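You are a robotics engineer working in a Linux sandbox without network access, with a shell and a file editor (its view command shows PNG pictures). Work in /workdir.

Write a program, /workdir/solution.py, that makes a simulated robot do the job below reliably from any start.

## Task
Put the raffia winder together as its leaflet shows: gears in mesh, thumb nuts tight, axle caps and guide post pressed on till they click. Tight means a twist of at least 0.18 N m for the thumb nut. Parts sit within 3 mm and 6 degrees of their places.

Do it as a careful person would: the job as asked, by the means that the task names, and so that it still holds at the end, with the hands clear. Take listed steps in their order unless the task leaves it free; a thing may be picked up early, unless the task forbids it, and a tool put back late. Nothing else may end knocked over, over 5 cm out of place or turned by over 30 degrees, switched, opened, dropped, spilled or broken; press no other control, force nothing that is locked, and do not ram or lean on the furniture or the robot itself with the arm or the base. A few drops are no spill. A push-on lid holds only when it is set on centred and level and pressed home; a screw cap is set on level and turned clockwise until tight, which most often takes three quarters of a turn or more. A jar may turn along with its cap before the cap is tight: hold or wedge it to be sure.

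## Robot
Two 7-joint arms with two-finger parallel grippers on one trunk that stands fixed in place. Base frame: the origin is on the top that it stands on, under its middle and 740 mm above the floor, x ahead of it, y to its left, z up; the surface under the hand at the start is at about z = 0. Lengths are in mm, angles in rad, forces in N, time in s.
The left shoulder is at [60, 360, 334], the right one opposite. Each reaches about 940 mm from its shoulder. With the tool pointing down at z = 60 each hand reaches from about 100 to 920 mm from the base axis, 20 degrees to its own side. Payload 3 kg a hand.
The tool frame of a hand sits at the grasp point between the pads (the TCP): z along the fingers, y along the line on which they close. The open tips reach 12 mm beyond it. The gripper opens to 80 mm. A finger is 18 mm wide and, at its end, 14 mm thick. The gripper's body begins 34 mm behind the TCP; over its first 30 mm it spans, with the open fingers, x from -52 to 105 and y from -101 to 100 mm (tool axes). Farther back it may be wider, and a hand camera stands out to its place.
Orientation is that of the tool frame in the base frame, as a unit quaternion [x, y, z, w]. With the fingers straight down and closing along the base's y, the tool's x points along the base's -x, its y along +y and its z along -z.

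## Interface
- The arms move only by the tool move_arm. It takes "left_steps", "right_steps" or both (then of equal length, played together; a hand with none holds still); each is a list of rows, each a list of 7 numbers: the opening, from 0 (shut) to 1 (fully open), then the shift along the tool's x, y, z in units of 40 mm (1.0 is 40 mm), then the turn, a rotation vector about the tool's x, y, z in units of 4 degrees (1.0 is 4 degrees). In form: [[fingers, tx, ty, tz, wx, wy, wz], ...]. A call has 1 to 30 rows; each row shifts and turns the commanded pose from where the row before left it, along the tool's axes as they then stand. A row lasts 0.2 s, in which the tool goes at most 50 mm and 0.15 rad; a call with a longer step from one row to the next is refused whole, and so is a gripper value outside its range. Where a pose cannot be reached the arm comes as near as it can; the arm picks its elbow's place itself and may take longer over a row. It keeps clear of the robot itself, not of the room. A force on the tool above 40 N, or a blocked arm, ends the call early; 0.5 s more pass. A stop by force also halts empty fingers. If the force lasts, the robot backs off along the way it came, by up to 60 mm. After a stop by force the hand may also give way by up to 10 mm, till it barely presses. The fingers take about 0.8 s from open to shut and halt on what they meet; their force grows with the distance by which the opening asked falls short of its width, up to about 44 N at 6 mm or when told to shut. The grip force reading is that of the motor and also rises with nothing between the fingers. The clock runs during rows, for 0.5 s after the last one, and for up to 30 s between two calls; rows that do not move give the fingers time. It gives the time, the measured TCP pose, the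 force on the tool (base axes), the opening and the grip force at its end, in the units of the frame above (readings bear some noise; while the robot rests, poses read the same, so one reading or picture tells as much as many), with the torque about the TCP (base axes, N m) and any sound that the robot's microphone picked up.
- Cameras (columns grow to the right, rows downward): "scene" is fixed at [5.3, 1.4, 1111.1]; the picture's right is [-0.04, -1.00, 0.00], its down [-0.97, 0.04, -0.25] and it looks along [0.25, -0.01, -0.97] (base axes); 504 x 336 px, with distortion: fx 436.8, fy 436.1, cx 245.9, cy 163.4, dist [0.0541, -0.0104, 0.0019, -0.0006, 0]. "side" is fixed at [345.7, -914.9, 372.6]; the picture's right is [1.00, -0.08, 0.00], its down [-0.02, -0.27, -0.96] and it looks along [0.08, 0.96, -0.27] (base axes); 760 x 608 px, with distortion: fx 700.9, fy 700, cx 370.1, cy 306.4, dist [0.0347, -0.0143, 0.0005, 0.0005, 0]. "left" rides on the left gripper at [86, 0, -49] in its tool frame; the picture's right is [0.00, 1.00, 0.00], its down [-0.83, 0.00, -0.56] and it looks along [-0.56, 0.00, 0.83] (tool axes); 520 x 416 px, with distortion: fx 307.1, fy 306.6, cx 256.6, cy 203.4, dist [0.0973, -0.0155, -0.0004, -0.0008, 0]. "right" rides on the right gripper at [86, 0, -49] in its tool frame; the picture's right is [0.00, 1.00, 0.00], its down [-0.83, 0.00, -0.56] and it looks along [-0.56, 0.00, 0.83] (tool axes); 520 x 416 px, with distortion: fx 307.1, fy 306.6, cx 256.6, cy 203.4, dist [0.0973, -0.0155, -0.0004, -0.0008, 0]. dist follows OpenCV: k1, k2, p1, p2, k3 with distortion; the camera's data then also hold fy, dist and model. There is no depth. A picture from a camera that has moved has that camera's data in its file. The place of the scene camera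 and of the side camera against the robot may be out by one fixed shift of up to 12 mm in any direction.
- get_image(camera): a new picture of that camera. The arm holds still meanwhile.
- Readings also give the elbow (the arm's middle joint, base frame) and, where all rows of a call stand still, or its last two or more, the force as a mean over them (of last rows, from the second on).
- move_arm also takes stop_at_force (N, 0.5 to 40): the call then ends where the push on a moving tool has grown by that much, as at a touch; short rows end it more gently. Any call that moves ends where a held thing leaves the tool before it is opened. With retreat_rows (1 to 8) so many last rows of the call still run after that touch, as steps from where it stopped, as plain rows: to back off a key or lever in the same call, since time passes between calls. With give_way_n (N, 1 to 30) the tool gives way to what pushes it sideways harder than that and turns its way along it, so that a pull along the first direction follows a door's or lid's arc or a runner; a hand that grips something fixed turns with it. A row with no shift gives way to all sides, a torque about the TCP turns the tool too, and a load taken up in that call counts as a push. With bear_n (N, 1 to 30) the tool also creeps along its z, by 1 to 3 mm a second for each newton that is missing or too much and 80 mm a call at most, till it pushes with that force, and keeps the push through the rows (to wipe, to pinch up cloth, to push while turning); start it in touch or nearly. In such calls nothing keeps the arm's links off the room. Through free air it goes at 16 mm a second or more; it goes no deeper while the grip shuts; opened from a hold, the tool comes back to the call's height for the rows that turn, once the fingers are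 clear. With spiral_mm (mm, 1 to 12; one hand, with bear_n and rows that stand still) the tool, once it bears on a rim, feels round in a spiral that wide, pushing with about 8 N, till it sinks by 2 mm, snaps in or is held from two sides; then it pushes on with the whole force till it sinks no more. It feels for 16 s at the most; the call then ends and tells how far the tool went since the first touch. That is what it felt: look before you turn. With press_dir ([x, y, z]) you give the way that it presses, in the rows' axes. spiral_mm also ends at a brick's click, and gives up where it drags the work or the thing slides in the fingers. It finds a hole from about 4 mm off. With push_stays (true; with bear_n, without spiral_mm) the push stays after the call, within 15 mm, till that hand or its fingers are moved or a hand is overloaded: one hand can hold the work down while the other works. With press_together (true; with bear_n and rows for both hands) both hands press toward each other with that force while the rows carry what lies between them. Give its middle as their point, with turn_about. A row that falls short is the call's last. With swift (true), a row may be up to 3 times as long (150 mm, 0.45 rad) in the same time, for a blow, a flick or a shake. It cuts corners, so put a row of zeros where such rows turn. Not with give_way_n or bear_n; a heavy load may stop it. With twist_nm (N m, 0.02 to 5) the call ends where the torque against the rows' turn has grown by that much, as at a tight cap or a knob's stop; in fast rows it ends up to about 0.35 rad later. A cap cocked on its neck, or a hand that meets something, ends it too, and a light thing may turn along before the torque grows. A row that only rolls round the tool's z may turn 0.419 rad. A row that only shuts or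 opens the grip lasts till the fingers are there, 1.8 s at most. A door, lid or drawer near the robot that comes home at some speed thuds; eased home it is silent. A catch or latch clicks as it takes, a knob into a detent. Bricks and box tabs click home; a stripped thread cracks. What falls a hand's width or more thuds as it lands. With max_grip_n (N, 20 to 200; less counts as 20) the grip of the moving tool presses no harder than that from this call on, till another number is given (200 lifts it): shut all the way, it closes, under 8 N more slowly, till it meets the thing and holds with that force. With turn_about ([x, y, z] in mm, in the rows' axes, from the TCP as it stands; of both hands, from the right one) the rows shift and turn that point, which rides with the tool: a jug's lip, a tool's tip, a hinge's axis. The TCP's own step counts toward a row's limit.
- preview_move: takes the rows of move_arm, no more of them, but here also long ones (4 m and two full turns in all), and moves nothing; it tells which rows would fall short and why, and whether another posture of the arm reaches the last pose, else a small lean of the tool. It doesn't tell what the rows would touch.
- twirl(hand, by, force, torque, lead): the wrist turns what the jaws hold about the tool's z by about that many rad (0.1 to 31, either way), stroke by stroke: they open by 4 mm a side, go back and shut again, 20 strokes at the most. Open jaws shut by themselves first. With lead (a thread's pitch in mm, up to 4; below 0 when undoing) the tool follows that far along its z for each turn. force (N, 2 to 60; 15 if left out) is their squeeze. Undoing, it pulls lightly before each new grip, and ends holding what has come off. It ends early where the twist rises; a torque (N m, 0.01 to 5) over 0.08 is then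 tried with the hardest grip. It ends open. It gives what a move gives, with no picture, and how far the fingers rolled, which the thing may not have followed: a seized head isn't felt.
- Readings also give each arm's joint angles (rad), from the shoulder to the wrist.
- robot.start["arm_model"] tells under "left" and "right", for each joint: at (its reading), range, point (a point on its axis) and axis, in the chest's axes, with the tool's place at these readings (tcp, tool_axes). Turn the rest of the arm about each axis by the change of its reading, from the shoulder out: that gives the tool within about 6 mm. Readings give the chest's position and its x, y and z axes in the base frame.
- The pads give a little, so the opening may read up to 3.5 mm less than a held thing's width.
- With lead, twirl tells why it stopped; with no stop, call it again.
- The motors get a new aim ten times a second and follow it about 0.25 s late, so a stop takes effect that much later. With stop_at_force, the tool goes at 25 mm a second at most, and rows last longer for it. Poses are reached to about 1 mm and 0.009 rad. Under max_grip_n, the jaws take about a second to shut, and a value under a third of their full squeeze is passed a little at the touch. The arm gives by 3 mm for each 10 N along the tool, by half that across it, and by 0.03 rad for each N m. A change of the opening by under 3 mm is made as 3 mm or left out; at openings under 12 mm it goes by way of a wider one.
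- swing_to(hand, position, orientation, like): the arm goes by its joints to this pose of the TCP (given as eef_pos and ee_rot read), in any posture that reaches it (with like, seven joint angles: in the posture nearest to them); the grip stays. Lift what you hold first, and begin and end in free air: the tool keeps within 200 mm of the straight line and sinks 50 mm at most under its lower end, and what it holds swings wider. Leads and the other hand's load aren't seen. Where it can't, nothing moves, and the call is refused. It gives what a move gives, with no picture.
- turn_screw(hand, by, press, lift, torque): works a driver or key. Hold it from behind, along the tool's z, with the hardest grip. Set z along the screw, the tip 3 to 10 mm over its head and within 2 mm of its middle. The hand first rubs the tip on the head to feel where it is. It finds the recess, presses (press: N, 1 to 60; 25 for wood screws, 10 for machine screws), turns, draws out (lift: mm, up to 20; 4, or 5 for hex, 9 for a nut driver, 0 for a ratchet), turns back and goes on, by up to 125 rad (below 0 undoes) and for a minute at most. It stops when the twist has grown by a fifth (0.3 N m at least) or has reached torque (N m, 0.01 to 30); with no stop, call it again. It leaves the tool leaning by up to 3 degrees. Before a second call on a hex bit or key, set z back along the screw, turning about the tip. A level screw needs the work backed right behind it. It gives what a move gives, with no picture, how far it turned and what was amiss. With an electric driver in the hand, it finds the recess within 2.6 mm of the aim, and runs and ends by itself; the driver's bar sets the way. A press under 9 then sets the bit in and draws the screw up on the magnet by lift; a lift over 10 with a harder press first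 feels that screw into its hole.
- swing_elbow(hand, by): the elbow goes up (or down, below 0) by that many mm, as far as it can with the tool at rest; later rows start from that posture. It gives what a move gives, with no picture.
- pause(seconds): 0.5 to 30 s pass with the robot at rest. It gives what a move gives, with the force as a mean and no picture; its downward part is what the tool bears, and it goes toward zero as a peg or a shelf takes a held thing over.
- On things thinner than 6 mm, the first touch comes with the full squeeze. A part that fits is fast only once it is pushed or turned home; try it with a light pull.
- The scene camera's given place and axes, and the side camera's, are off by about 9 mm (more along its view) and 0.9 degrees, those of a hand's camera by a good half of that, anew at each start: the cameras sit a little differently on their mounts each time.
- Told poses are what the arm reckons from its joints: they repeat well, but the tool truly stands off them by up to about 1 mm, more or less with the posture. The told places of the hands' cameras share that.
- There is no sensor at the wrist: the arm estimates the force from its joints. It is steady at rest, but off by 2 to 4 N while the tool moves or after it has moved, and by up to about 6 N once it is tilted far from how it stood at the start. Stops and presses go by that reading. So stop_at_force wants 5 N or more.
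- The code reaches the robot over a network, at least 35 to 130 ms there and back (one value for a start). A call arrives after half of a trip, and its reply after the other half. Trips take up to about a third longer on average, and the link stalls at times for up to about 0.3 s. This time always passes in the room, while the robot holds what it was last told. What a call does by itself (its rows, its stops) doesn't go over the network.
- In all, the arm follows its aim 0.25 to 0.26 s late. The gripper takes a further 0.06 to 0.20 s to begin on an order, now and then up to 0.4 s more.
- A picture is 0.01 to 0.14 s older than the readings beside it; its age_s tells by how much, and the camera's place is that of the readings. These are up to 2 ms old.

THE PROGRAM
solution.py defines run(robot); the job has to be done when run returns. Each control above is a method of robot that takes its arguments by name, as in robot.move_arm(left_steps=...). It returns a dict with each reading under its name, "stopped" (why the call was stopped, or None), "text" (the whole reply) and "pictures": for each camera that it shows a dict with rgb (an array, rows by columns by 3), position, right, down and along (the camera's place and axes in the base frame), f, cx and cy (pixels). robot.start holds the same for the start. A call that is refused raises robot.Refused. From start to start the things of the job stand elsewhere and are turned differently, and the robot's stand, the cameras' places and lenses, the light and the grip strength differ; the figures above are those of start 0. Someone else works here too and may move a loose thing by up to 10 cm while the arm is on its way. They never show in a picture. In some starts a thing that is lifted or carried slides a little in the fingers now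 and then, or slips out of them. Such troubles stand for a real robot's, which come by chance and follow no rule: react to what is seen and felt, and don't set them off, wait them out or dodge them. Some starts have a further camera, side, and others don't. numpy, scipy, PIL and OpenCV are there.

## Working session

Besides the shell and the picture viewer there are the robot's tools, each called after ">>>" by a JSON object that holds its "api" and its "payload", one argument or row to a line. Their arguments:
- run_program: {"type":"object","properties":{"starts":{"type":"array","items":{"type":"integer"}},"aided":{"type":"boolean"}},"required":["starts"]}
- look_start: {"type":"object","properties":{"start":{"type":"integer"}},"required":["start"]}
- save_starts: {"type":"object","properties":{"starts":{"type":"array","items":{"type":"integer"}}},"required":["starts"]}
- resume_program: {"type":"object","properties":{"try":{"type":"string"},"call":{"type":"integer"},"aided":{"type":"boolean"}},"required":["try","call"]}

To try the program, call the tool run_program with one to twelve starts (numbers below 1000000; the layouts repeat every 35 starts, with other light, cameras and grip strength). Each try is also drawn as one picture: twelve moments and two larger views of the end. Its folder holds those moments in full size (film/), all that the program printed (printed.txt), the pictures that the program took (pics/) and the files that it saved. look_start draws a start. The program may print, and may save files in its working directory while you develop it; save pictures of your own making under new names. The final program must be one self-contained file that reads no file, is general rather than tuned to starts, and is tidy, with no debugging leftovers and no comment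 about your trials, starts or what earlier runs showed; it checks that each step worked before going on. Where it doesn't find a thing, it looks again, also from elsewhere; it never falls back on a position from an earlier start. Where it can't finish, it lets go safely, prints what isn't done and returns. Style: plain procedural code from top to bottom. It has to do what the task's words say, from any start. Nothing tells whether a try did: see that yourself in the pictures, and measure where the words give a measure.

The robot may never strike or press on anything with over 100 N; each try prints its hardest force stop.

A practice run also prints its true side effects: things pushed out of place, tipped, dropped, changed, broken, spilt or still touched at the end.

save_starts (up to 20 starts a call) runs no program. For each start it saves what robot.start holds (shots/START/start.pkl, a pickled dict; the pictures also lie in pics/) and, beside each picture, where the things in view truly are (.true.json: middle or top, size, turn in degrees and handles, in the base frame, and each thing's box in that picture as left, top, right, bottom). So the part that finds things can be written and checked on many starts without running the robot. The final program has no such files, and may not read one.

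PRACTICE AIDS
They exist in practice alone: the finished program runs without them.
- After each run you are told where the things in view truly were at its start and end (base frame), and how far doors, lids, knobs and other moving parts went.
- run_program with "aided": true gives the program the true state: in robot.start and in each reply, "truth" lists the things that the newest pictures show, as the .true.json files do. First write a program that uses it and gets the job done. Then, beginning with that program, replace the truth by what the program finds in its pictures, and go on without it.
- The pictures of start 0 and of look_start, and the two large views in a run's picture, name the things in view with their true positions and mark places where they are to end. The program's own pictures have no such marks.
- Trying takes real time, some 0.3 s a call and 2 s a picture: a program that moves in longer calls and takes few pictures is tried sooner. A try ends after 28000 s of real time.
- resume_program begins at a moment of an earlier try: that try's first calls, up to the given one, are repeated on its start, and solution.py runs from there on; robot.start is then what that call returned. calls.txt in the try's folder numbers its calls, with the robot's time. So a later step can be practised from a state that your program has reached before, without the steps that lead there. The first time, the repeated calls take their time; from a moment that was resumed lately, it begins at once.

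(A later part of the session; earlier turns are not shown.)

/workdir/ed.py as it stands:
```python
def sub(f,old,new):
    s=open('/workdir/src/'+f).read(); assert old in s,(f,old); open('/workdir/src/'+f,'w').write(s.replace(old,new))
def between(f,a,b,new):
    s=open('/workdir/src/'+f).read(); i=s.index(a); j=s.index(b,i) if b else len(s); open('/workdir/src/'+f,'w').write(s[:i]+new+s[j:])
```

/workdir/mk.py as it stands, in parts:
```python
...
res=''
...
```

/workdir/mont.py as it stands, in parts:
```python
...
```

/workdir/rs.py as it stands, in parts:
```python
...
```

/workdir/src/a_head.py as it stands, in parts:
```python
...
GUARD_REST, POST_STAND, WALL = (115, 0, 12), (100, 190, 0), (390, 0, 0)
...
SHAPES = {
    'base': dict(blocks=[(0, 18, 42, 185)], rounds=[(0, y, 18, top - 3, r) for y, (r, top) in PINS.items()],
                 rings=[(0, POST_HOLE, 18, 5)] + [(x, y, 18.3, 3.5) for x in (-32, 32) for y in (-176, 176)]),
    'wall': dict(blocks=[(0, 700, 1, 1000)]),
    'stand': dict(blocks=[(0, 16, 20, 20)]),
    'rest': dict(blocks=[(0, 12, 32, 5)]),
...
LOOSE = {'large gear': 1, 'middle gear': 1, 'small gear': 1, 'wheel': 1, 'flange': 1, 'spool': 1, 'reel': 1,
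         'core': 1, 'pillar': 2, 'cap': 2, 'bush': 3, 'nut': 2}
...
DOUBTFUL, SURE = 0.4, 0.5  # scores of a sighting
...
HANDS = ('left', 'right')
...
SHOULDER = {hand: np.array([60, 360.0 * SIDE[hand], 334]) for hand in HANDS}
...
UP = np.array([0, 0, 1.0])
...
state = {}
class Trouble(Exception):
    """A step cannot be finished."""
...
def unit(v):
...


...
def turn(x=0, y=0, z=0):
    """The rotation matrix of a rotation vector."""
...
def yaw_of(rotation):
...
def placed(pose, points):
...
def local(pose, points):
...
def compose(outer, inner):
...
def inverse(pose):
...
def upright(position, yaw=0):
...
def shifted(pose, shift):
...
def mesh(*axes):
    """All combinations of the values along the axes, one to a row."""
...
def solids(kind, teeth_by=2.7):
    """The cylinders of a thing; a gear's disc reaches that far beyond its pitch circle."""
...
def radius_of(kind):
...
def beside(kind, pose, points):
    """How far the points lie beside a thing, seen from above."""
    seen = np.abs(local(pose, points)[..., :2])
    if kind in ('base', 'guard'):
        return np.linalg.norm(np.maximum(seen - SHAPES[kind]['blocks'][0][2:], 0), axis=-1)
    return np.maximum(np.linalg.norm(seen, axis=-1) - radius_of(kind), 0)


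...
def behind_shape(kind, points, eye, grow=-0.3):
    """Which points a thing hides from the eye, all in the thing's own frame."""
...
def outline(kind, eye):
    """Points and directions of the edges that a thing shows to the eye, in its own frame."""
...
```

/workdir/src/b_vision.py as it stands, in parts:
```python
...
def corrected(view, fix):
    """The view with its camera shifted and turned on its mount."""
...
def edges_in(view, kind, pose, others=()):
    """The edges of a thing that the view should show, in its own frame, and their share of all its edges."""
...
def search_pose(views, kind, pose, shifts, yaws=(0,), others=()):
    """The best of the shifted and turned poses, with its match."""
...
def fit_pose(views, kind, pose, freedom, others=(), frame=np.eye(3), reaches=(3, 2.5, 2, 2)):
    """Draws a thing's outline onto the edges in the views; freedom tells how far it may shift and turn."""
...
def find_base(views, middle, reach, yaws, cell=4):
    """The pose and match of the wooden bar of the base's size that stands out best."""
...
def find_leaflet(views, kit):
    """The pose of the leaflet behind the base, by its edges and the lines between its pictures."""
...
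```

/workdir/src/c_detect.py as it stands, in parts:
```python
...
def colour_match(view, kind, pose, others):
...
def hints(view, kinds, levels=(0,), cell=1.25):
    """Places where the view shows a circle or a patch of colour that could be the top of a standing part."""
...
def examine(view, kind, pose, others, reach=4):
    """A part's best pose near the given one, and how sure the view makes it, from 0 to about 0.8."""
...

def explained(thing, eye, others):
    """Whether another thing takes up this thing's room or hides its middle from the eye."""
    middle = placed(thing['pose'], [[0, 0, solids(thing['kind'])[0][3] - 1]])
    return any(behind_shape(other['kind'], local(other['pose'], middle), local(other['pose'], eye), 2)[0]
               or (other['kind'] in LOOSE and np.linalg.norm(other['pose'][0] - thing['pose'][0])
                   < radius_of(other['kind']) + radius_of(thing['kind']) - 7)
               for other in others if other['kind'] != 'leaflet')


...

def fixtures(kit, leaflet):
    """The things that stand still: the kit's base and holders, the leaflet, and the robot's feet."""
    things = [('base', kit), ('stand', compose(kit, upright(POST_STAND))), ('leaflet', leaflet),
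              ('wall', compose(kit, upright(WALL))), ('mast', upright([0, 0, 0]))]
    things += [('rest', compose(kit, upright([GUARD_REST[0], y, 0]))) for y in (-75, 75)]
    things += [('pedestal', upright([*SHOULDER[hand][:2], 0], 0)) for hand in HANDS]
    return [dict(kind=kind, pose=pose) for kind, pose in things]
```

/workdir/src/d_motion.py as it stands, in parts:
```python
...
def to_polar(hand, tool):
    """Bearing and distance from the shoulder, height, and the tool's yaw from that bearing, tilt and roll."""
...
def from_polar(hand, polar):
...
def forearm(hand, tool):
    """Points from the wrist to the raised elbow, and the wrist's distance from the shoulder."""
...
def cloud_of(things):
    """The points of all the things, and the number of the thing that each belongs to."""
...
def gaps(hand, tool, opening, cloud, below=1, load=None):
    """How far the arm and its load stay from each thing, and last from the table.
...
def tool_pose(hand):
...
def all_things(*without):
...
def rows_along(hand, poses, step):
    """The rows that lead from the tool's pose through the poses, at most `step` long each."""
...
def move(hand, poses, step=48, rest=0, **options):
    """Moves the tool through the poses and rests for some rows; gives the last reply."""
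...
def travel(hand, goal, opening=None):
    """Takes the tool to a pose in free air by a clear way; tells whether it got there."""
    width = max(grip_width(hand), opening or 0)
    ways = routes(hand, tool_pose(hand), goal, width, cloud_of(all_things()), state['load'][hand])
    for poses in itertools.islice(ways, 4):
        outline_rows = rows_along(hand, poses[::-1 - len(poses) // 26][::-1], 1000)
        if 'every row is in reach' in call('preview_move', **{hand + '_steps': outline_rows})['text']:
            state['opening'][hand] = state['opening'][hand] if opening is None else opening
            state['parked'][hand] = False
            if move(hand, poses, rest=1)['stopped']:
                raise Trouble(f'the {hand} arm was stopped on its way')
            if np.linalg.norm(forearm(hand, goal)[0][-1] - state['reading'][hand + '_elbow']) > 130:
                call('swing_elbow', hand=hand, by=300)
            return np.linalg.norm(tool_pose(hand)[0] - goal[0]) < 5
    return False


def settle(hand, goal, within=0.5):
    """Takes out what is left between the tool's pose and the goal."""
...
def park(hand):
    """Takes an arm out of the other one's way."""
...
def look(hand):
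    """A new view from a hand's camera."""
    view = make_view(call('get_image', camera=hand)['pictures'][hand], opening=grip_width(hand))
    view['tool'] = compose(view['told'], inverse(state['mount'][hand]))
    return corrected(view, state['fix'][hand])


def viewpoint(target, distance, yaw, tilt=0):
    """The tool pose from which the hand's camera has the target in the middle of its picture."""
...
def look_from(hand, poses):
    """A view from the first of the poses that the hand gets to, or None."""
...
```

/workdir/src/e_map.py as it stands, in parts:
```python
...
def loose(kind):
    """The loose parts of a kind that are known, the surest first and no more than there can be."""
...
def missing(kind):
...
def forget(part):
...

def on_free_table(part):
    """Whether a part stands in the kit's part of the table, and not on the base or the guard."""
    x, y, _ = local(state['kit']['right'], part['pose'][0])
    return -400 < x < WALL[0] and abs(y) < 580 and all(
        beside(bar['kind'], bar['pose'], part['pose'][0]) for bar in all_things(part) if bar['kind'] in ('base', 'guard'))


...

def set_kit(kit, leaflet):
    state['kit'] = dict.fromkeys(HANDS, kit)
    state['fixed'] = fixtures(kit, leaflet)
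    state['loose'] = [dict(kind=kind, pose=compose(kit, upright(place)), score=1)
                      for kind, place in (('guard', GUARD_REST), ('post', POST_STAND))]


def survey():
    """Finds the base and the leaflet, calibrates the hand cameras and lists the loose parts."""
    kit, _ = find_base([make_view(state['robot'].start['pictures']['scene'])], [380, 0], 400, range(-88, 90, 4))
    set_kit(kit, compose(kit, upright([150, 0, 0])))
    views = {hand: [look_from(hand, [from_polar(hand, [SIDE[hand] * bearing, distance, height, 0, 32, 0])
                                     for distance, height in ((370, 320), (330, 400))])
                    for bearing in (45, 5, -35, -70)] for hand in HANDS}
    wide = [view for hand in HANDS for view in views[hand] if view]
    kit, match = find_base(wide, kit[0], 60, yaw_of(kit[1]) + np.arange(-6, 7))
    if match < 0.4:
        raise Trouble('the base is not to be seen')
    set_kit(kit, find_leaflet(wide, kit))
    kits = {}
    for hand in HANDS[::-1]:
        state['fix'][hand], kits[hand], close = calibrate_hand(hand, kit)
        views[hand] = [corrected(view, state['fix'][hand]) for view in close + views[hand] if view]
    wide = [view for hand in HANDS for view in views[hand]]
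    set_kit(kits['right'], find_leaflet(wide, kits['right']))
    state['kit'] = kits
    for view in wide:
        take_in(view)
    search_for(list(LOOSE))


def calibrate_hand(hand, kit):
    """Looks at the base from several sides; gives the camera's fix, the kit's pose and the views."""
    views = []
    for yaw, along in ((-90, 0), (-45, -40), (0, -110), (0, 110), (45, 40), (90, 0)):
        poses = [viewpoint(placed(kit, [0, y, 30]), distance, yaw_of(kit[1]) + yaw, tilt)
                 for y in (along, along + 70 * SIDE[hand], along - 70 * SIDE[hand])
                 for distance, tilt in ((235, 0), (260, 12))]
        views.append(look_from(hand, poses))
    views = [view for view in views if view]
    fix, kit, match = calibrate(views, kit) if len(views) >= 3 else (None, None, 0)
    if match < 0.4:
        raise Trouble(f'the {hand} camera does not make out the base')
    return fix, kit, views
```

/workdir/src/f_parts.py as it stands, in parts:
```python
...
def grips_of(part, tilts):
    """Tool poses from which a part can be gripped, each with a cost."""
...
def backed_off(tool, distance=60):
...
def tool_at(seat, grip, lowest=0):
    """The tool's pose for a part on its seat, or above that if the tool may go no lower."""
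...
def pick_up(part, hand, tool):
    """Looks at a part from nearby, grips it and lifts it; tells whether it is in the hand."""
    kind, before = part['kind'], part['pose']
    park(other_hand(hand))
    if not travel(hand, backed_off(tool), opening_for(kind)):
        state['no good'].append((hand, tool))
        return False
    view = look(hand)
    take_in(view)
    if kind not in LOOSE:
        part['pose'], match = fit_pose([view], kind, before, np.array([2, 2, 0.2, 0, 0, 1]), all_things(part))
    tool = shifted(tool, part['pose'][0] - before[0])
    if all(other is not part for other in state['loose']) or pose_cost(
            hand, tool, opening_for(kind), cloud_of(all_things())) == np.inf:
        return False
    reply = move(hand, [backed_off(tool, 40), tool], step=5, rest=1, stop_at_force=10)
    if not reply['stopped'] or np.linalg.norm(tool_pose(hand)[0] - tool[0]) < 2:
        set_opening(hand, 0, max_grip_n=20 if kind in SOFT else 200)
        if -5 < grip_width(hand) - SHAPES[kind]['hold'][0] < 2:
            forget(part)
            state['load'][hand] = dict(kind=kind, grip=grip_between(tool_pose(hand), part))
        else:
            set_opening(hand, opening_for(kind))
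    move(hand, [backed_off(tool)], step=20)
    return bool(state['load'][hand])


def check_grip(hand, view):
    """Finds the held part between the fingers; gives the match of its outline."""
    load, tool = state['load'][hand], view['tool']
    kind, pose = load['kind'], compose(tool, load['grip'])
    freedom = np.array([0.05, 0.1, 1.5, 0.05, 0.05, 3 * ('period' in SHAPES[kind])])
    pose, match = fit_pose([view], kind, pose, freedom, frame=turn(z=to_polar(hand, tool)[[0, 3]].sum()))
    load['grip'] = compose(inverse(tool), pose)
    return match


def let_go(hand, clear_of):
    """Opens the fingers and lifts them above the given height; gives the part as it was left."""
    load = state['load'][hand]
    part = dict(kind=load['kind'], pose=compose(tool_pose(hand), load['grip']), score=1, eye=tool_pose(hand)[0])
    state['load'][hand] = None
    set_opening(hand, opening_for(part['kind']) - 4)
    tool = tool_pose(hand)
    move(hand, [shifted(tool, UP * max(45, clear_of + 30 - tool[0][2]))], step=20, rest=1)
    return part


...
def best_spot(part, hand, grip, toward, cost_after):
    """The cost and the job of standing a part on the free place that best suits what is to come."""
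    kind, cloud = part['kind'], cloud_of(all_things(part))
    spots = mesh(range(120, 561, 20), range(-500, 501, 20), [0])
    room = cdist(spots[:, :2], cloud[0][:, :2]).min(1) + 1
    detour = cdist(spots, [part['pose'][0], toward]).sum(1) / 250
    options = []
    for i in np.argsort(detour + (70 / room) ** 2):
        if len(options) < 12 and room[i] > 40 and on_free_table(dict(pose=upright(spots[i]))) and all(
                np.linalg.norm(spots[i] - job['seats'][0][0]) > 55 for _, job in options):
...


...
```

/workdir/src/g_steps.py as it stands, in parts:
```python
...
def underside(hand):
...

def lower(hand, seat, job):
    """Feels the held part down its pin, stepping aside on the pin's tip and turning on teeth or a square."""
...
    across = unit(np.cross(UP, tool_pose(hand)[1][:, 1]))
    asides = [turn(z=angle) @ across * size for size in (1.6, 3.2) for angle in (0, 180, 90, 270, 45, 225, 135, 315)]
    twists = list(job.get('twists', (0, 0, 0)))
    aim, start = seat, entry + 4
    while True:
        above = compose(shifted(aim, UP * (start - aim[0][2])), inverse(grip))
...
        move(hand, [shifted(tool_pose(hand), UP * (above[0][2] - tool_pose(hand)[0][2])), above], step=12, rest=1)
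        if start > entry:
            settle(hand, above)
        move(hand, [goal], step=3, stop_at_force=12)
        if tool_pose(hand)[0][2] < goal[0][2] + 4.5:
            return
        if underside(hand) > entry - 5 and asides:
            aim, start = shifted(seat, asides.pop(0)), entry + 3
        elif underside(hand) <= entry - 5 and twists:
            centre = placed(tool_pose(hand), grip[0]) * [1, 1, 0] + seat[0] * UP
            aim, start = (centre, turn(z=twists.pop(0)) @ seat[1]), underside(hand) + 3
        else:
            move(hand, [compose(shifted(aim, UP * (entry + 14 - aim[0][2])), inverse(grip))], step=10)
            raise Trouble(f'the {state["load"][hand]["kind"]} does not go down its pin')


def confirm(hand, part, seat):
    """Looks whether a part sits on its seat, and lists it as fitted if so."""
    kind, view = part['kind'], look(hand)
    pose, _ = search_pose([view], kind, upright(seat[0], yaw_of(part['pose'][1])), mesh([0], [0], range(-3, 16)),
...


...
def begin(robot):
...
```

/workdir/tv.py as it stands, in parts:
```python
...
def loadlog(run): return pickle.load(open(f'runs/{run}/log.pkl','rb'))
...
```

View /workdir/v/a.png

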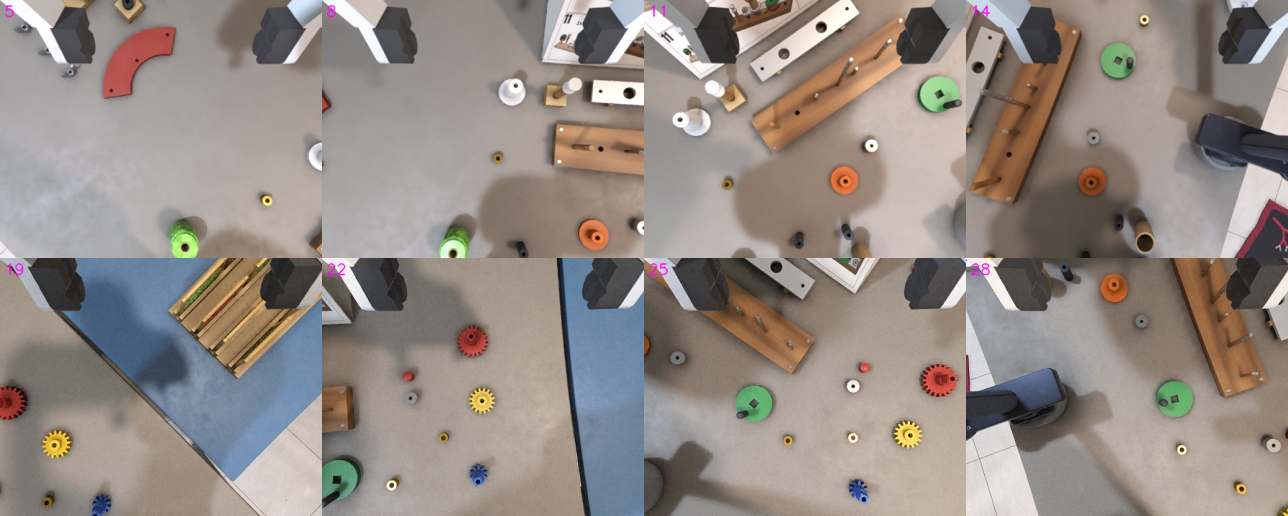

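```bash
cd /workdir && python - <<'E'
from ed import *
between('c_detect.py',"def explained","def fixtures",'''def explained(thing, other):
    """Whether the other thing takes up this thing's room or hid its middle when it was seen."""
    middle = placed(thing['pose'], [[0, 0, solids(thing['kind'])[0][3] - 1]])
    if other['kind'] in LOOSE and beside(other['kind'], other['pose'], middle)[0] < radius_of(thing['kind']) - 7 \\
            and abs(other['pose'][0][2] - thing['pose'][0][2]) < 15:
        return True
    return other['kind'] != 'leaflet' and behind_shape(other['kind'], local(other['pose'], middle),
                                                       local(other['pose'], thing['eye']), 2)[0]


def merit(thing):
    """Ranks rival sightings: clear, large and near ones come first."""
    return thing['score'] + radius_of(thing['kind']) / 60 - np.linalg.norm(thing['eye'] - thing['pose'][0]) / 1500


def without_rivals(things):
    kept = []
    for thing in sorted(things, key=merit, reverse=True):
        if not any(explained(thing, other) for other in kept):
            kept.append(thing)
    return kept


def sightings(view, kinds, others, levels=(0,)):
    """The standing parts that a view may show, apart from the other things."""
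    found = []
    for kind, pose in hints(view, kinds, levels):
        thing = dict(kind=kind, pose=pose, eye=view['camera'][0])
        if colour_match(view, kind, pose, others) > 0.25 and not any(explained(thing, other) for other in others):
            thing['pose'], thing['score'] = examine(view, kind, pose, others)
            found += [thing] * bool(thing['score'] > DOUBTFUL)
    return found


''')
sub('a_head.py',"if kind in ('base', 'guard'):","if kind in ('base', 'guard', 'stand'):")
between('e_map.py',"def on_free_table","def set_kit",'''def on_free_table(place):
    """Whether a place lies in the kit's part of the table, and not under the base, the guard or the stand."""
    x, y, _ = local(state['kit']['right'], place)
    return -400 < x < WALL[0] and abs(y) < 580 and all(
        beside(thing['kind'], thing['pose'], place) for thing in all_things() if thing['kind'] in ('base', 'guard', 'stand'))


def take_in(view):
    """Brings the list of loose parts up to date with a view."""
    eye = view['camera'][0]
    for part in [part for part in state['loose'] if part['kind'] in LOOSE]:
        others = all_things(part)
        if edges_in(view, part['kind'], part['pose'], others)[2] > 0.8:
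            pose, score = examine(view, part['kind'], part['pose'], others)
            nearer = np.linalg.norm(eye - pose[0]) < max(230, np.linalg.norm(part['eye'] - pose[0]))
            still_there = part['score'] > SURE and np.linalg.norm(pose[0] - part['pose'][0]) < 2
            if nearer and score < DOUBTFUL - 0.15 * still_there:
                forget(part)
            elif nearer or score > part['score']:
                part.update(pose=pose, score=max(score, part['score']), eye=eye)
    parts = [part for part in state['loose'] if part['kind'] in LOOSE]
    for thing in sightings(view, [kind for kind in LOOSE if loose(kind) or missing(kind)], all_things(*parts)):
        if on_free_table(thing['pose'][0]) and not any(
                part['kind'] == thing['kind'] and explained(thing, part) for part in parts):
            parts.append(thing)
    state['loose'] = [part for part in state['loose'] if part['kind'] not in LOOSE] + without_rivals(parts)


def view_of(target, distance, yaws=(0, 40, -40, 80, -80)):
    """A view of a place on the table, by whichever hand gets there."""
    for hand in sorted(HANDS, key=lambda hand: np.linalg.norm(target - SHOULDER[hand])):
        bearing = to_polar(hand, upright(target))[0]
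        view = look_from(hand, [viewpoint(target, distance, bearing + yaw, tilt)
                                for yaw in yaws for tilt in (28, 42, 12, 55)])
        if view:
            return view
    return None


def search_for(kinds):
    """Looks closely at doubtful parts, round where missing ones were last seen, and then all over the table."""
    last = [state['last seen'][kind] for kind in kinds if missing(kind) and kind in state['last seen']]
    grid = placed(state['kit']['right'], mesh([-260, -30, 220], [-420, -210, 0, 210, 420], [0]))
    places = last + sorted(grid, key=lambda place: np.linalg.norm(place - last[0]) if last else place[1])
    looked_at = []
    while True:
        doubtful = [part for kind in kinds for part in loose(kind)
                    if part['score'] < SURE and all(part is not other for other in looked_at)]
        if doubtful:
            looked_at.append(doubtful[0])
            view = view_of(doubtful[0]['pose'][0], 200)
        elif places and any(missing(kind) for kind in kinds):
            view = view_of(places.pop(0), 300)
        else:
            return
        if view:
            take_in(view)


''')
between('e_map.py',"    views = {hand: [look_from","def calibrate_hand",'''    places = placed(kit, [[170, 340, 0], [-150, 370, 0], [-130, 130, 0], [-130, -130, 0], [-150, -370, 0], [170, -340, 0]])
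    views = [view for view in (view_of(place, 390) for place in places) if view]
    kit, match = find_base(views, kit[0], 60, yaw_of(kit[1]) + np.arange(-6, 7))
    if match < 0.4:
        raise Trouble('the base is not to be seen')
    set_kit(kit, find_leaflet(views, kit))
    kits = {}
    for hand in HANDS[::-1]:
        state['fix'][hand], kits[hand], close = calibrate_hand(hand, kit)
        views += close
    views = [corrected(view, state['fix'][view['hand']]) for view in views]
    set_kit(kits['right'], find_leaflet(views, kits['right']))
    state['kit'] = kits
    for view in views:
        take_in(view)
    search_for(list(LOOSE))


''')
sub('d_motion.py',"    view['tool'] = compose(view['told'], inverse(state['mount'][hand]))\n","    view.update(hand=hand, tool=compose(view['told'], inverse(state['mount'][hand])))\n")
sub('f_parts.py',"on_free_table(dict(pose=upright(spots[i])))","on_free_table(spots[i])")
E
export OMP_NUM_THREADS=1 OPENBLAS_NUM_THREADS=1; python rs.py 014_start0; EXTRA=1 python mk.py 99 014_start0 6
```

```text
5  l spool:0.74 bush:0.79
8  l flange:0.75 reel:0.67 pillar:0.73
11  l wheel:0.79 nut:0.75 pillar:0.68
14  l core:0.76 nut:0.59
19  r middle gear:0.69 bush:0.75 small gear:0.47
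22  r large gear:0.49 cap:0.76 nut:0.54
25  r bush:0.83
28  r 
31  r 
34  r 
37  r 
40  r 
43  r 
48  l 
51  l 
54  l 
57  l 
60  l 
21.530633687973022
   post [485. 254.   0.] 1 999
   large gear [ 498. -368.   -0.] 0.57 0.3
   cap [ 437. -235.   -0.] 0.81 999
resume at call 222
```

>>> {"api": "resume_program", "payload": {
  "try": "014_start0",
  "call": 222,
  "aided": true
}}

```text
start 0: the program ran to its end; ended at 438 s after 34 calls; force stops 0; side effects: none; picture: runs/016_start0/film.png
truly, at the start (base frame, mm): brass bush middle [229.0, -190.0, 5.0], turned 81.0 degrees; brass bush middle [347.0, 362.0, 5.0], turned 159.0 degrees; brass bush middle [308.0, -293.0, 5.0], turned -148.0 degrees; large gear middle [498.0, -368.0, 20.0], turned -146.0 degrees; small gear middle [231.0, -357.0, 20.0], turned -77.0 degrees; middle gear middle [374.0, -377.0, 9.0], turned 19.0 degrees; pillar middle [137.0, 217.0, 14.0], turned -54.0 degrees; pillar middle [178.0, 302.0, 14.0], turned -158.0 degrees; gear guard middle [500.0, 65.0, 15.0], turned -90.0 degrees; hand wheel middle [252.0, -92.0, 20.0], turned 174.0 degrees; reel middle [488.0, 344.0, 27.0], turned 20.0 degrees; card core middle [85.0, 220.0, 24.0], turned -173.0 degrees; top flange middle [216.0, 163.0, 9.0], turned -141.0 degrees; small raffia spool middle [179.0, 431.0, 25.0], turned -76.0 degrees; thumb nut middle [244.0, 78.0, 7.0], turned -33.0 degrees; thumb nut middle [393.0, -236.0, 7.0], turned 96.0 degrees
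truly, at the end (base frame, mm): brass bush middle [385.0, 63.0, 23.0], turned 113.0 degrees; large gear middle [385.0, -30.0, 48.0], turned -90.0 degrees; small gear middle [385.0, 63.0, 48.0], turned 14.0 degrees; middle gear middle [385.0, 24.0, 37.0], turned -88.0 degrees; pillar middle [385.0, 117.0, 32.0], turned 52.0 degrees; pillar middle [178.0, 302.0, 14.0], turned -158.0 degrees; gear guard middle [500.0, 65.0, 15.0], turned -90.0 degrees; hand wheel middle [252.0, -92.0, 20.0], turned 174.0 degrees; reel middle [488.0, 344.0, 27.0], turned 20.0 degrees; card core middle [85.0, 220.0, 24.0], turned -173.0 degrees; top flange middle [216.0, 163.0, 9.0], turned -141.0 degrees; small raffia spool middle [179.0, 431.0, 25.0], turned -76.0 degrees; thumb nut middle [244.0, 78.0, 7.0], turned -33.0 degrees; thumb nut middle [393.0, -236.0, 7.0], turned 96.0 degrees; axle cap middle [437.0, -234.0, 10.0], turned 137.0 degrees; axle cap middle [658.0, -209.0, 10.0], turned 1.0 degrees
[222] ===== 6 pillar t 371.8
[224] ELBOW right [-2.6  1.3  2.1  2.4 -1.   1.7  0.8] [-165.0, -565.0, 453.0]
[225]   swing r [ 289.5 -688.   329.3] F [ 1.1 -2.1 -1.8] Mz 0.06 w 28.7 |  | right hand out of reach, approached as far as the arm can: row 1
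[231] pick pillar [136.8 217.3   0.1] l165 y2 t45 ro0 score 0.68 True w 16.8 err [-0.2  0.3  0. ] tilt 0
[234] grip 0.62 moved [ 2.   0.3 -2.1] [0. 0. 0.] err [0.6 2.1 3.1] tilt 0
[235]   move_ l [161.  -23.7  32.1] F [-0.7 -2.   1.3] Mz -0.02 w 16.8 | row 9 (left hand): the force on the tool changed by as much as was asked; the comman | 
[237] set down [160.2 -20.1   0. ]
[243] pick pillar [160. -20.  -0.] l393 y-90 t0 ro0 score 1 True w 16.8 err [-0.   1.  -0.1] tilt 0
[246] grip 0.78 moved [-0.   0.1 -1.2] [0. 0. 0.] err [-0.1  0.9  0.4] tilt 0
[246] over l405 y-8 t-0 ro-0 seat [385.3 118.2  18. ] shift [ 0.3  1.7 -0. ]
[249]   move_ l [385.1 118.3  81.5] F [-0.4  0.9  1.9] Mz -0.01 w 16.8 | row 7 (left hand): the force on the tool changed by as much as was asked; the comman | 
[251]   move_ l [385.7 118.1  81.2] F [ 1.2 -0.2  0.9] Mz -0.14 w 16.8 | row 4 (left hand): the force on the tool changed by as much as was asked; the comman | 
[253] lowered to 18.8 off [ 0.1 -0.5]
[256] confirm True [ 0.3 -0.2  0.4] yaw 105.2 105.2 score 0 err [0.5 1.  0.4] tilt 0
[256] ===== 7 pillar t 437.7
Traceback (most recent call last):
  File "solution.py", line 1433, in run
    _run(robot)
    ~~~~^^^^^^^
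  File "solution.py", line 1324, in run
    fit(kind, job_of(kind, place))
    ~~~^^^^^^^^^^^^^^^^^^^^^^^^^^^
  File "solution.py", line 1360, in g
    r = f(*a, **k)
  File "solution.py", line 1252, in fit
    hand = fetch(kind, job)
  File "solution.py", line 1179, in fetch
    part, hand, tool, aside = next_move(kind, job)
                              ~~~~~~~~~^^^^^^^^^^^
  File "solution.py", line 1168, in next_move
    raise Trouble(f'the {kind} cannot be gripped')
<run_path>.Trouble: the pillar cannot be gripped

[256] end t 437.7 cpu 6
```

```bash
cd /workdir && cat > q.py <<'E'
from tv import *
state.update(pickle.load(open('runs/016_start0/state_7.pkl','rb')))
print([(p['kind'],p['pose'][0].round(),round(p['score'],2)) for p in state['loose'] if p['kind']=='pillar'])
part=loose('pillar')[0];T=all_things();cl=cloud_of(T)
for tool,c in grips_of(part,(35,40,45,50,55)):
    pol=to_polar('left',tool)
    if abs(pol[3])<25 and pol[4]>1:
        g=gaps('left',tool,30,cl);i=g.argmin()
        print(pol.round(),round(forearm('left',tool)[1]),round(forearm('left',backed_off(tool))[1]),g.min().round(1),T[i]['kind'] if i<len(T) else 'table')
L=loadlog('016_start0');print([l['r']['right_elbow'] for l in L[:2]],L[0]['r']['right_joint angles'])
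E
python q.py; sed -n '1,4p' runs/016_start0/calls.txt
```

```text
[('pillar', array([177., 304.,  -0.]), np.float64(0.73)), ('pillar', array([177., 320.,  -0.]), np.float64(0.52))]
[-26. 132.  32. -19.  35.   0.] 194 195 0.0 pillar
[-26. 132.  32.  -4.  35.   0.] 197 198 0.0 pillar
[-25. 132.  32.  10.  35.   0.] 196 197 0.0 pillar
[-26. 133.  32. -19.  40.   0.] 213 217 0.0 pillar
[-26. 133.  32.  -4.  40.   0.] 217 221 0.0 pillar
[-25. 133.  32.  10.  40.   0.] 216 220 0.0 pillar
[-26. 133.  32. -19.  45.   0.] 233 239 0.0 pillar
[-26. 133.  32.  -4.  45.   0.] 237 243 0.0 pillar
[-25. 133.  32.  10.  45.   0.] 236 242 0.0 pillar
[-25. 134.  32.  25.  50.   0.] 250 257 0.0 pillar
[-26. 134.  32. -19.  50.   0.] 253 261 0.0 pillar
[-26. 134.  32.  -4.  50.   0.] 257 265 0.0 pillar
[-25. 134.  32.  10.  50.   0.] 256 264 0.0 pillar
[-25. 134.  31.  25.  55.   0.] 270 279 0.0 pillar
[-26. 134.  31. -19.  55.   0.] 273 282 0.0 pillar
[-26. 134.  31.  -4.  55.   0.] 277 287 0.0 pillar
[-25. 134.  31.  10.  55.  -0.] 276 286 0.0 pillar
[[-151.0, -499.0, 541.1], [-151.0, -499.0, 541.1]] [-2.847, 0.995, 2.105, 2.464, -0.817, 1.412, 0.67]
1 0.3 s preview_move
2 3.5 s move_arm
3 3.6 s preview_move
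4 8.6 s move_arm
```

```bash
cd /workdir && python - <<'E'
from ed import *
sub('d_motion.py',"'_elbow']) > 130","'_elbow']) > 90")
between('c_detect.py',"def explained","def merit",'''def explained(thing, other):
    """Whether the other thing takes up this thing's room, hid its middle when it was seen, or was taken for it."""
    middle = placed(thing['pose'], [[0, 0, solids(thing['kind'])[0][3] - 1]])
    if other['kind'] in LOOSE and beside(other['kind'], other['pose'], middle)[0] < radius_of(thing['kind']) - 7 \\
            and abs(other['pose'][0][2] - thing['pose'][0][2]) < 15:
        return True
    if other['kind'] == thing['kind']:
        middle += 60 * unit(middle - thing['eye'])
    return other['kind'] != 'leaflet' and behind_shape(other['kind'], local(other['pose'], middle),
                                                       local(other['pose'], thing['eye']), 2)[0]


''')
sub('e_map.py',"+ without_rivals(parts)\n","""+ without_rivals(parts)
    state['loose'] = [part for part in state['loose']
                      if part['score'] > SURE + 0.1 or any(part is other for other in loose(part['kind']))]
""")
between('f_parts.py',"def check_grip","def let_go",'''def check_grip(hand, view):
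    """Looks whether the held part has slid or turned in the fingers; gives the match of its outline."""
    load, tool = state['load'][hand], view['tool']
    kind, before = load['kind'], compose(tool, load['grip'])
    frame, yaw_freedom = turn(z=to_polar(hand, tool)[[0, 3]].sum()), 3 * ('period' in SHAPES[kind])
    pose, match = fit_pose([view], kind, before, np.array([0.05, 0.1, 0.05, 0, 0, yaw_freedom]), frame=frame)
    slid, _ = search_pose([view], kind, pose, mesh([0], [0], np.arange(-12, 6, 0.5)))
    slid, slid_match = fit_pose([view], kind, slid, np.array([0.3, 0.1, 2, 0, 1, yaw_freedom]), frame=frame)
    if slid_match > match + 0.15 and np.linalg.norm(slid[0] - pose[0]) > 2:
        pose, match = slid, slid_match
    load['grip'] = compose(inverse(tool), pose)
    return match


''')
between('g_steps.py',"def lower(","def confirm",'''def lower(hand, seat, job):
    """Feels the held part down its pin: it steps aside on the tip or on a shoulder, and turns on teeth or a square."""
    grip, entry = state['load'][hand]['grip'], job['entry']
    ways = [turn(z=angle) @ unit(np.cross(UP, tool_pose(hand)[1][:, 1])) for angle in (0, 180, 90, 270, 45, 225, 135, 315)]
    on_tip = [(size * way, 0) for size in (1.6, 3.2) for way in ways]
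    on_pin = [(0, twist) for twist in job.get('twists', ())] + [(0.6 * way, 0) for way in ways]
    aim, start = seat, entry + 4
    while True:
        above = compose(shifted(aim, UP * (start - aim[0][2])), inverse(grip))
        goal = tool_at(shifted(aim, -1.5 * UP), grip, job['lowest'])
        move(hand, [shifted(tool_pose(hand), UP * (above[0][2] - tool_pose(hand)[0][2])), above], step=12, rest=1)
        if start > entry:
            settle(hand, above)
        move(hand, [goal], step=3, stop_at_force=job.get('push', 16))
        if tool_pose(hand)[0][2] < goal[0][2] + 4.5:
            return
        tries = on_tip if underside(hand) > entry - 5 else on_pin
        if not tries:
            move(hand, [compose(shifted(aim, UP * (job['tip'] + 14 - aim[0][2])), inverse(grip))], step=10)
            raise Trouble(f'the {state["load"][hand]["kind"]} does not go down its pin')
        step, twist = tries.pop(0)
        aim, start = (seat[0] + step, turn(z=twist) @ seat[1]), underside(hand) + 3
        if tries is on_tip:
            seat_tried = aim
        elif 'seat_tried' in locals():
            aim = aim[0] + seat_tried[0] - seat[0], aim[1]


''')
between('g_steps.py',"        step, twist = tries.pop(0)","def confirm","""        step, twist = tries.pop(0)
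        threaded_at = seat[0] + step if tries is on_tip else threaded_at
        aim, start = (threaded_at + step * (tries is on_pin), turn(z=twist) @ seat[1]), underside(hand) + 3


""")
sub('g_steps.py',"aim, start = seat, entry + 4","aim, start, threaded_at = seat, entry + 4, seat[0]")
E
python - <<'E'
import pickle
s=pickle.load(open('/workdir/runs/016_start0/state_7.pkl','rb'))
s['loose']=[p for p in s['loose'] if p['score']>0.6]
print([(p['kind'],p['pose'][0].round()) for p in s['loose']])
pickle.dump(s,open('/workdir/runs/016_start0/state_7.pkl','wb'))
E
EXTRA=1 python mk.py 99 016_start0 7
```

```text
[('guard', array([500.,  64.,  12.])), ('post', array([485., 254.,   0.])), ('wheel', array([252., -92.,  -0.])), ('spool', array([180., 430.,   0.])), ('reel', array([488., 344.,   1.])), ('flange', array([216., 165.,   0.])), ('core', array([ 85., 220.,   0.])), ('cap', array([ 437., -235.,   -0.])), ('nut', array([ 394., -235.,   -0.])), ('cap', array([ 658., -210.,   -0.])), ('nut', array([244.,  78.,  -0.])), ('pillar', array([177., 304.,  -0.]))]
resume at call 256
```

>>> {"api": "resume_program", "payload": {
  "try": "016_start0",
  "call": 256,
  "aided": true
}}

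```text
start 0: the program ran to its end; ended at 455 s after 10 calls; force stops 0; side effects: none; picture: runs/017_start0/film.png
truly, at the start (base frame, mm): brass bush middle [229.0, -190.0, 5.0], turned 81.0 degrees; brass bush middle [347.0, 362.0, 5.0], turned 159.0 degrees; brass bush middle [308.0, -293.0, 5.0], turned -148.0 degrees; large gear middle [498.0, -368.0, 20.0], turned -146.0 degrees; small gear middle [231.0, -357.0, 20.0], turned -77.0 degrees; middle gear middle [374.0, -377.0, 9.0], turned 19.0 degrees; pillar middle [137.0, 217.0, 14.0], turned -54.0 degrees; pillar middle [178.0, 302.0, 14.0], turned -158.0 degrees; gear guard middle [500.0, 65.0, 15.0], turned -90.0 degrees; hand wheel middle [252.0, -92.0, 20.0], turned 174.0 degrees; reel middle [488.0, 344.0, 27.0], turned 20.0 degrees; card core middle [85.0, 220.0, 24.0], turned -173.0 degrees; top flange middle [216.0, 163.0, 9.0], turned -141.0 degrees; small raffia spool middle [179.0, 431.0, 25.0], turned -76.0 degrees; thumb nut middle [244.0, 78.0, 7.0], turned -33.0 degrees; thumb nut middle [393.0, -236.0, 7.0], turned 96.0 degrees
truly, at the end (base frame, mm): large gear middle [385.0, -30.0, 48.0], turned -90.0 degrees; small gear middle [385.0, 63.0, 48.0], turned 14.0 degrees; middle gear middle [385.0, 24.0, 37.0], turned -88.0 degrees; pillar middle [385.0, 117.0, 32.0], turned 52.0 degrees; pillar middle [164.0, 307.0, 14.0], turned -160.0 degrees; gear guard middle [500.0, 65.0, 15.0], turned -90.0 degrees; hand wheel middle [252.0, -92.0, 20.0], turned 174.0 degrees; reel middle [488.0, 344.0, 27.0], turned 20.0 degrees; card core middle [85.0, 220.0, 24.0], turned -173.0 degrees; top flange middle [216.0, 163.0, 9.0], turned -141.0 degrees; small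 raffia spool middle [179.0, 431.0, 25.0], turned -76.0 degrees; thumb nut middle [244.0, 78.0, 7.0], turned -33.0 degrees; thumb nut middle [393.0, -236.0, 7.0], turned 96.0 degrees; axle cap middle [437.0, -234.0, 10.0], turned 137.0 degrees; axle cap middle [658.0, -209.0, 10.0], turned 1.0 degrees; guide post middle [485.0, 255.0, 51.0], turned -90.0 degrees
[256] ===== 7 pillar t 437.8
[260]   move_ l [182.6 299.2  39.2] F [0.5 0.2 0.8] Mz 0.01 w 29.8 |  | left hand out of reach, approached as far as the arm can: row 14 (row 14: the arm would meet the robot's body; short by 4.0 mm and 0.0 rad)
[263] pick pillar [177.4 302.6   0. ] l133 y-4 t45 ro0 score 0.73 False w 29.9 err [-0.6  0.6 -0. ] tilt 0
[266] pick pillar [177.4 302.6   0. ] l134 y-4 t45 ro0 score 0.73 False w 29.9 err [13.4 -4.4 -0. ] tilt 0
Traceback (most recent call last):
  File "solution.py", line 1440, in run
    _run(robot)
    ~~~~^^^^^^^
  File "solution.py", line 1331, in run
    fit(kind, job_of(kind, place))
    ~~~^^^^^^^^^^^^^^^^^^^^^^^^^^^
  File "solution.py", line 1367, in g
    r = f(*a, **k)
  File "solution.py", line 1259, in fit
    hand = fetch(kind, job)
  File "solution.py", line 1187, in fetch
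    part, hand, tool, aside = next_move(kind, job)
                              ~~~~~~~~~^^^^^^^^^^^
  File "solution.py", line 1176, in next_move
    raise Trouble(f'the {kind} cannot be gripped')
<run_path>.Trouble: the pillar cannot be gripped

[266] end t 455.2 cpu 7
```

```bash
cd /workdir && cat > extra.py <<'E'

def run(robot):
    begin(robot)
    kit=upright([385,65,0]);set_kit(kit,compose(kit,upright([170,0,0])))
    park('left');h='right'
    travel(h,from_polar(h,[0,420,200,0,0,0]))
    def ok(r,z,yaw,tilt,b):
        poses=[from_polar(h,[b,420,150,yaw/2,tilt/2,0]),from_polar(h,[b,420,150,yaw,tilt,0]),from_polar(h,[b,(420+r)/2+20,z+50,yaw,tilt,0]),backed_off(from_polar(h,[b,r,z,yaw,tilt,0])),from_polar(h,[b,r,z,yaw,tilt,0])]
        t=robot.preview_move(right_steps=rows_along(h,poses,1000))['text']
        return 'every row' in t,t
    for b,z,yaw,tilts in [(0,16,0,(0,12,25,35,45,52,60)),(0,50,0,(0,25,45,52)),(0,130,0,(0,25,45)),(60,16,0,(0,25,45,52)),(0,16,30,(25,45,52)),(0,16,-30,(25,45)),(0,16,60,(25,45)),(0,16,90,(0,12,25,45)),(0,16,-90,(0,25)),(0,16,180,(-25,-15,0,12,25))]:
        out=f'b{b} z{z} y{yaw}:'
        for tilt in tilts:
            lo,hi,why=100,420,''
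            for i in range(6):
                m=(lo+hi)/2;g,t=ok(m,z,yaw,tilt,b)
                if g: hi=m
                else: lo=m;why=t
            P,span=forearm(h,from_polar(h,[b,hi,z,yaw,tilt,0]))
            out+=f' t{tilt} r{hi:.0f} (s{span:.0f} h{np.linalg.norm((P[1]-SHOULDER[h])[:2]):.0f} {"B" if "body" in why else "J" if "joint" in why else why[:60]})'
        print(out)
E
EXTRA=1 python mk.py 99; python - <<'E'
from ed import *
sub('f_parts.py',"""    reply = move(hand, [backed_off(tool, 40), tool], step=5, rest=1, stop_at_force=10)
    if not reply['stopped'] or np.linalg.norm(tool_pose(hand)[0] - tool[0]) < 2:
""","""    move(hand, [backed_off(tool, 40), tool], step=5, rest=1, stop_at_force=10)
    if np.linalg.norm(tool_pose(hand)[0] - tool[0]) < 2.5:
""")
E
```

```text
(no output)
```

>>> {"api": "run_program", "payload": {
  "starts": [0],
  "aided": true
}}

```text
start 0: the program ran to its end; ended at 32 s after 220 calls; force stops 0; side effects: none; picture: runs/018_start0/film.png
truly, at the start (base frame, mm): brass bush middle [229.0, -190.0, 5.0], turned 81.0 degrees; brass bush middle [347.0, 362.0, 5.0], turned 159.0 degrees; brass bush middle [308.0, -293.0, 5.0], turned -148.0 degrees; large gear middle [498.0, -368.0, 20.0], turned -146.0 degrees; small gear middle [231.0, -357.0, 20.0], turned -77.0 degrees; middle gear middle [374.0, -377.0, 9.0], turned 19.0 degrees; pillar middle [137.0, 217.0, 14.0], turned -54.0 degrees; pillar middle [178.0, 302.0, 14.0], turned -158.0 degrees; gear guard middle [500.0, 65.0, 15.0], turned -90.0 degrees; hand wheel middle [252.0, -92.0, 20.0], turned 174.0 degrees; reel middle [488.0, 344.0, 27.0], turned 20.0 degrees; card core middle [85.0, 220.0, 24.0], turned -173.0 degrees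; top flange middle [216.0, 163.0, 9.0], turned -141.0 degrees; small raffia spool middle [179.0, 431.0, 25.0], turned -76.0 degrees; thumb nut middle [244.0, 78.0, 7.0], turned -33.0 degrees; thumb nut middle [393.0, -236.0, 7.0], turned 96.0 degrees
truly, at the end (base frame, mm): brass bush middle [229.0, -190.0, 5.0], turned 81.0 degrees; brass bush middle [347.0, 362.0, 5.0], turned 159.0 degrees; brass bush middle [308.0, -293.0, 5.0], turned -148.0 degrees; large gear middle [498.0, -368.0, 20.0], turned -146.0 degrees; small gear middle [231.0, -357.0, 20.0], turned -77.0 degrees; middle gear middle [374.0, -377.0, 9.0], turned 19.0 degrees; pillar middle [137.0, 217.0, 14.0], turned -54.0 degrees; pillar middle [178.0, 302.0, 14.0], turned -158.0 degrees; gear guard middle [500.0, 65.0, 15.0], turned -90.0 degrees; hand wheel middle [252.0, -92.0, 20.0], turned 174.0 degrees; reel middle [488.0, 344.0, 27.0], turned 20.0 degrees; card core middle [85.0, 220.0, 24.0], turned -173.0 degrees; top flange middle [216.0, 163.0, 9.0], turned -141.0 degrees; small raffia spool middle [179.0, 431.0, 25.0], turned -76.0 degrees; thumb nut middle [244.0, 78.0, 7.0], turned -33.0 degrees; thumb nut middle [393.0, -236.0, 7.0], turned 96.0 degrees
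b0 z16 y0: t0 r245 (s192 h157 J) t12 r205 (s189 h162 J) t25 r175 (s205 h183 B) t35 r155 (s224 h202 B) t45 r135 (s245 h219 B) t52 r125 (s263 h234 B) t60 r110 (s282 h245 B)
b0 z50 y0: t0 r260 (s188 h172 J) t25 r170 (s187 h178 B) t45 r120 (s218 h204 B) t52 r110 (s236 h219 B)
b0 z130 y0: t0 r270 (s182 h182 B) t25 r180 (s189 h188 B) t45 r110 (s194 h194 B)
b60 z16 y0: t0 r250 (s196 h162 J) t25 r175 (s205 h183 B) t45 r140 (s249 h224 B) t52 r125 (s263 h234 B)
b0 z16 y30: t25 r165 (s190 h164 B) t45 r135 (s236 h208 B) t52 r130 (s259 h228 B)
b0 z16 y-30: t25 r170 (s194 h169 B) t45 r140 (s240 h213 B)
b0 z16 y60: t25 r195 (s196 h168 B) t45 r160 (s229 h198 B)
b0 z16 y90: t0 r245 (s192 h157 J) t12 r245 (s196 h161 J) t25 r235 (s200 h166 J) t45 r205 (s217 h177 B)
b0 z16 y-90: t0 r245 (s192 h157 J) t25 r225 (s192 h157 J)
b0 z16 y180: t-25 r175 (s205 h183 J) t-15 r220 (s211 h189 J) t0 r295 (s235 h207 J) t12 r245 (s177 h116 B) t25 r300 (s214 h133 B)
[4] end t 8.4 cpu 1
```

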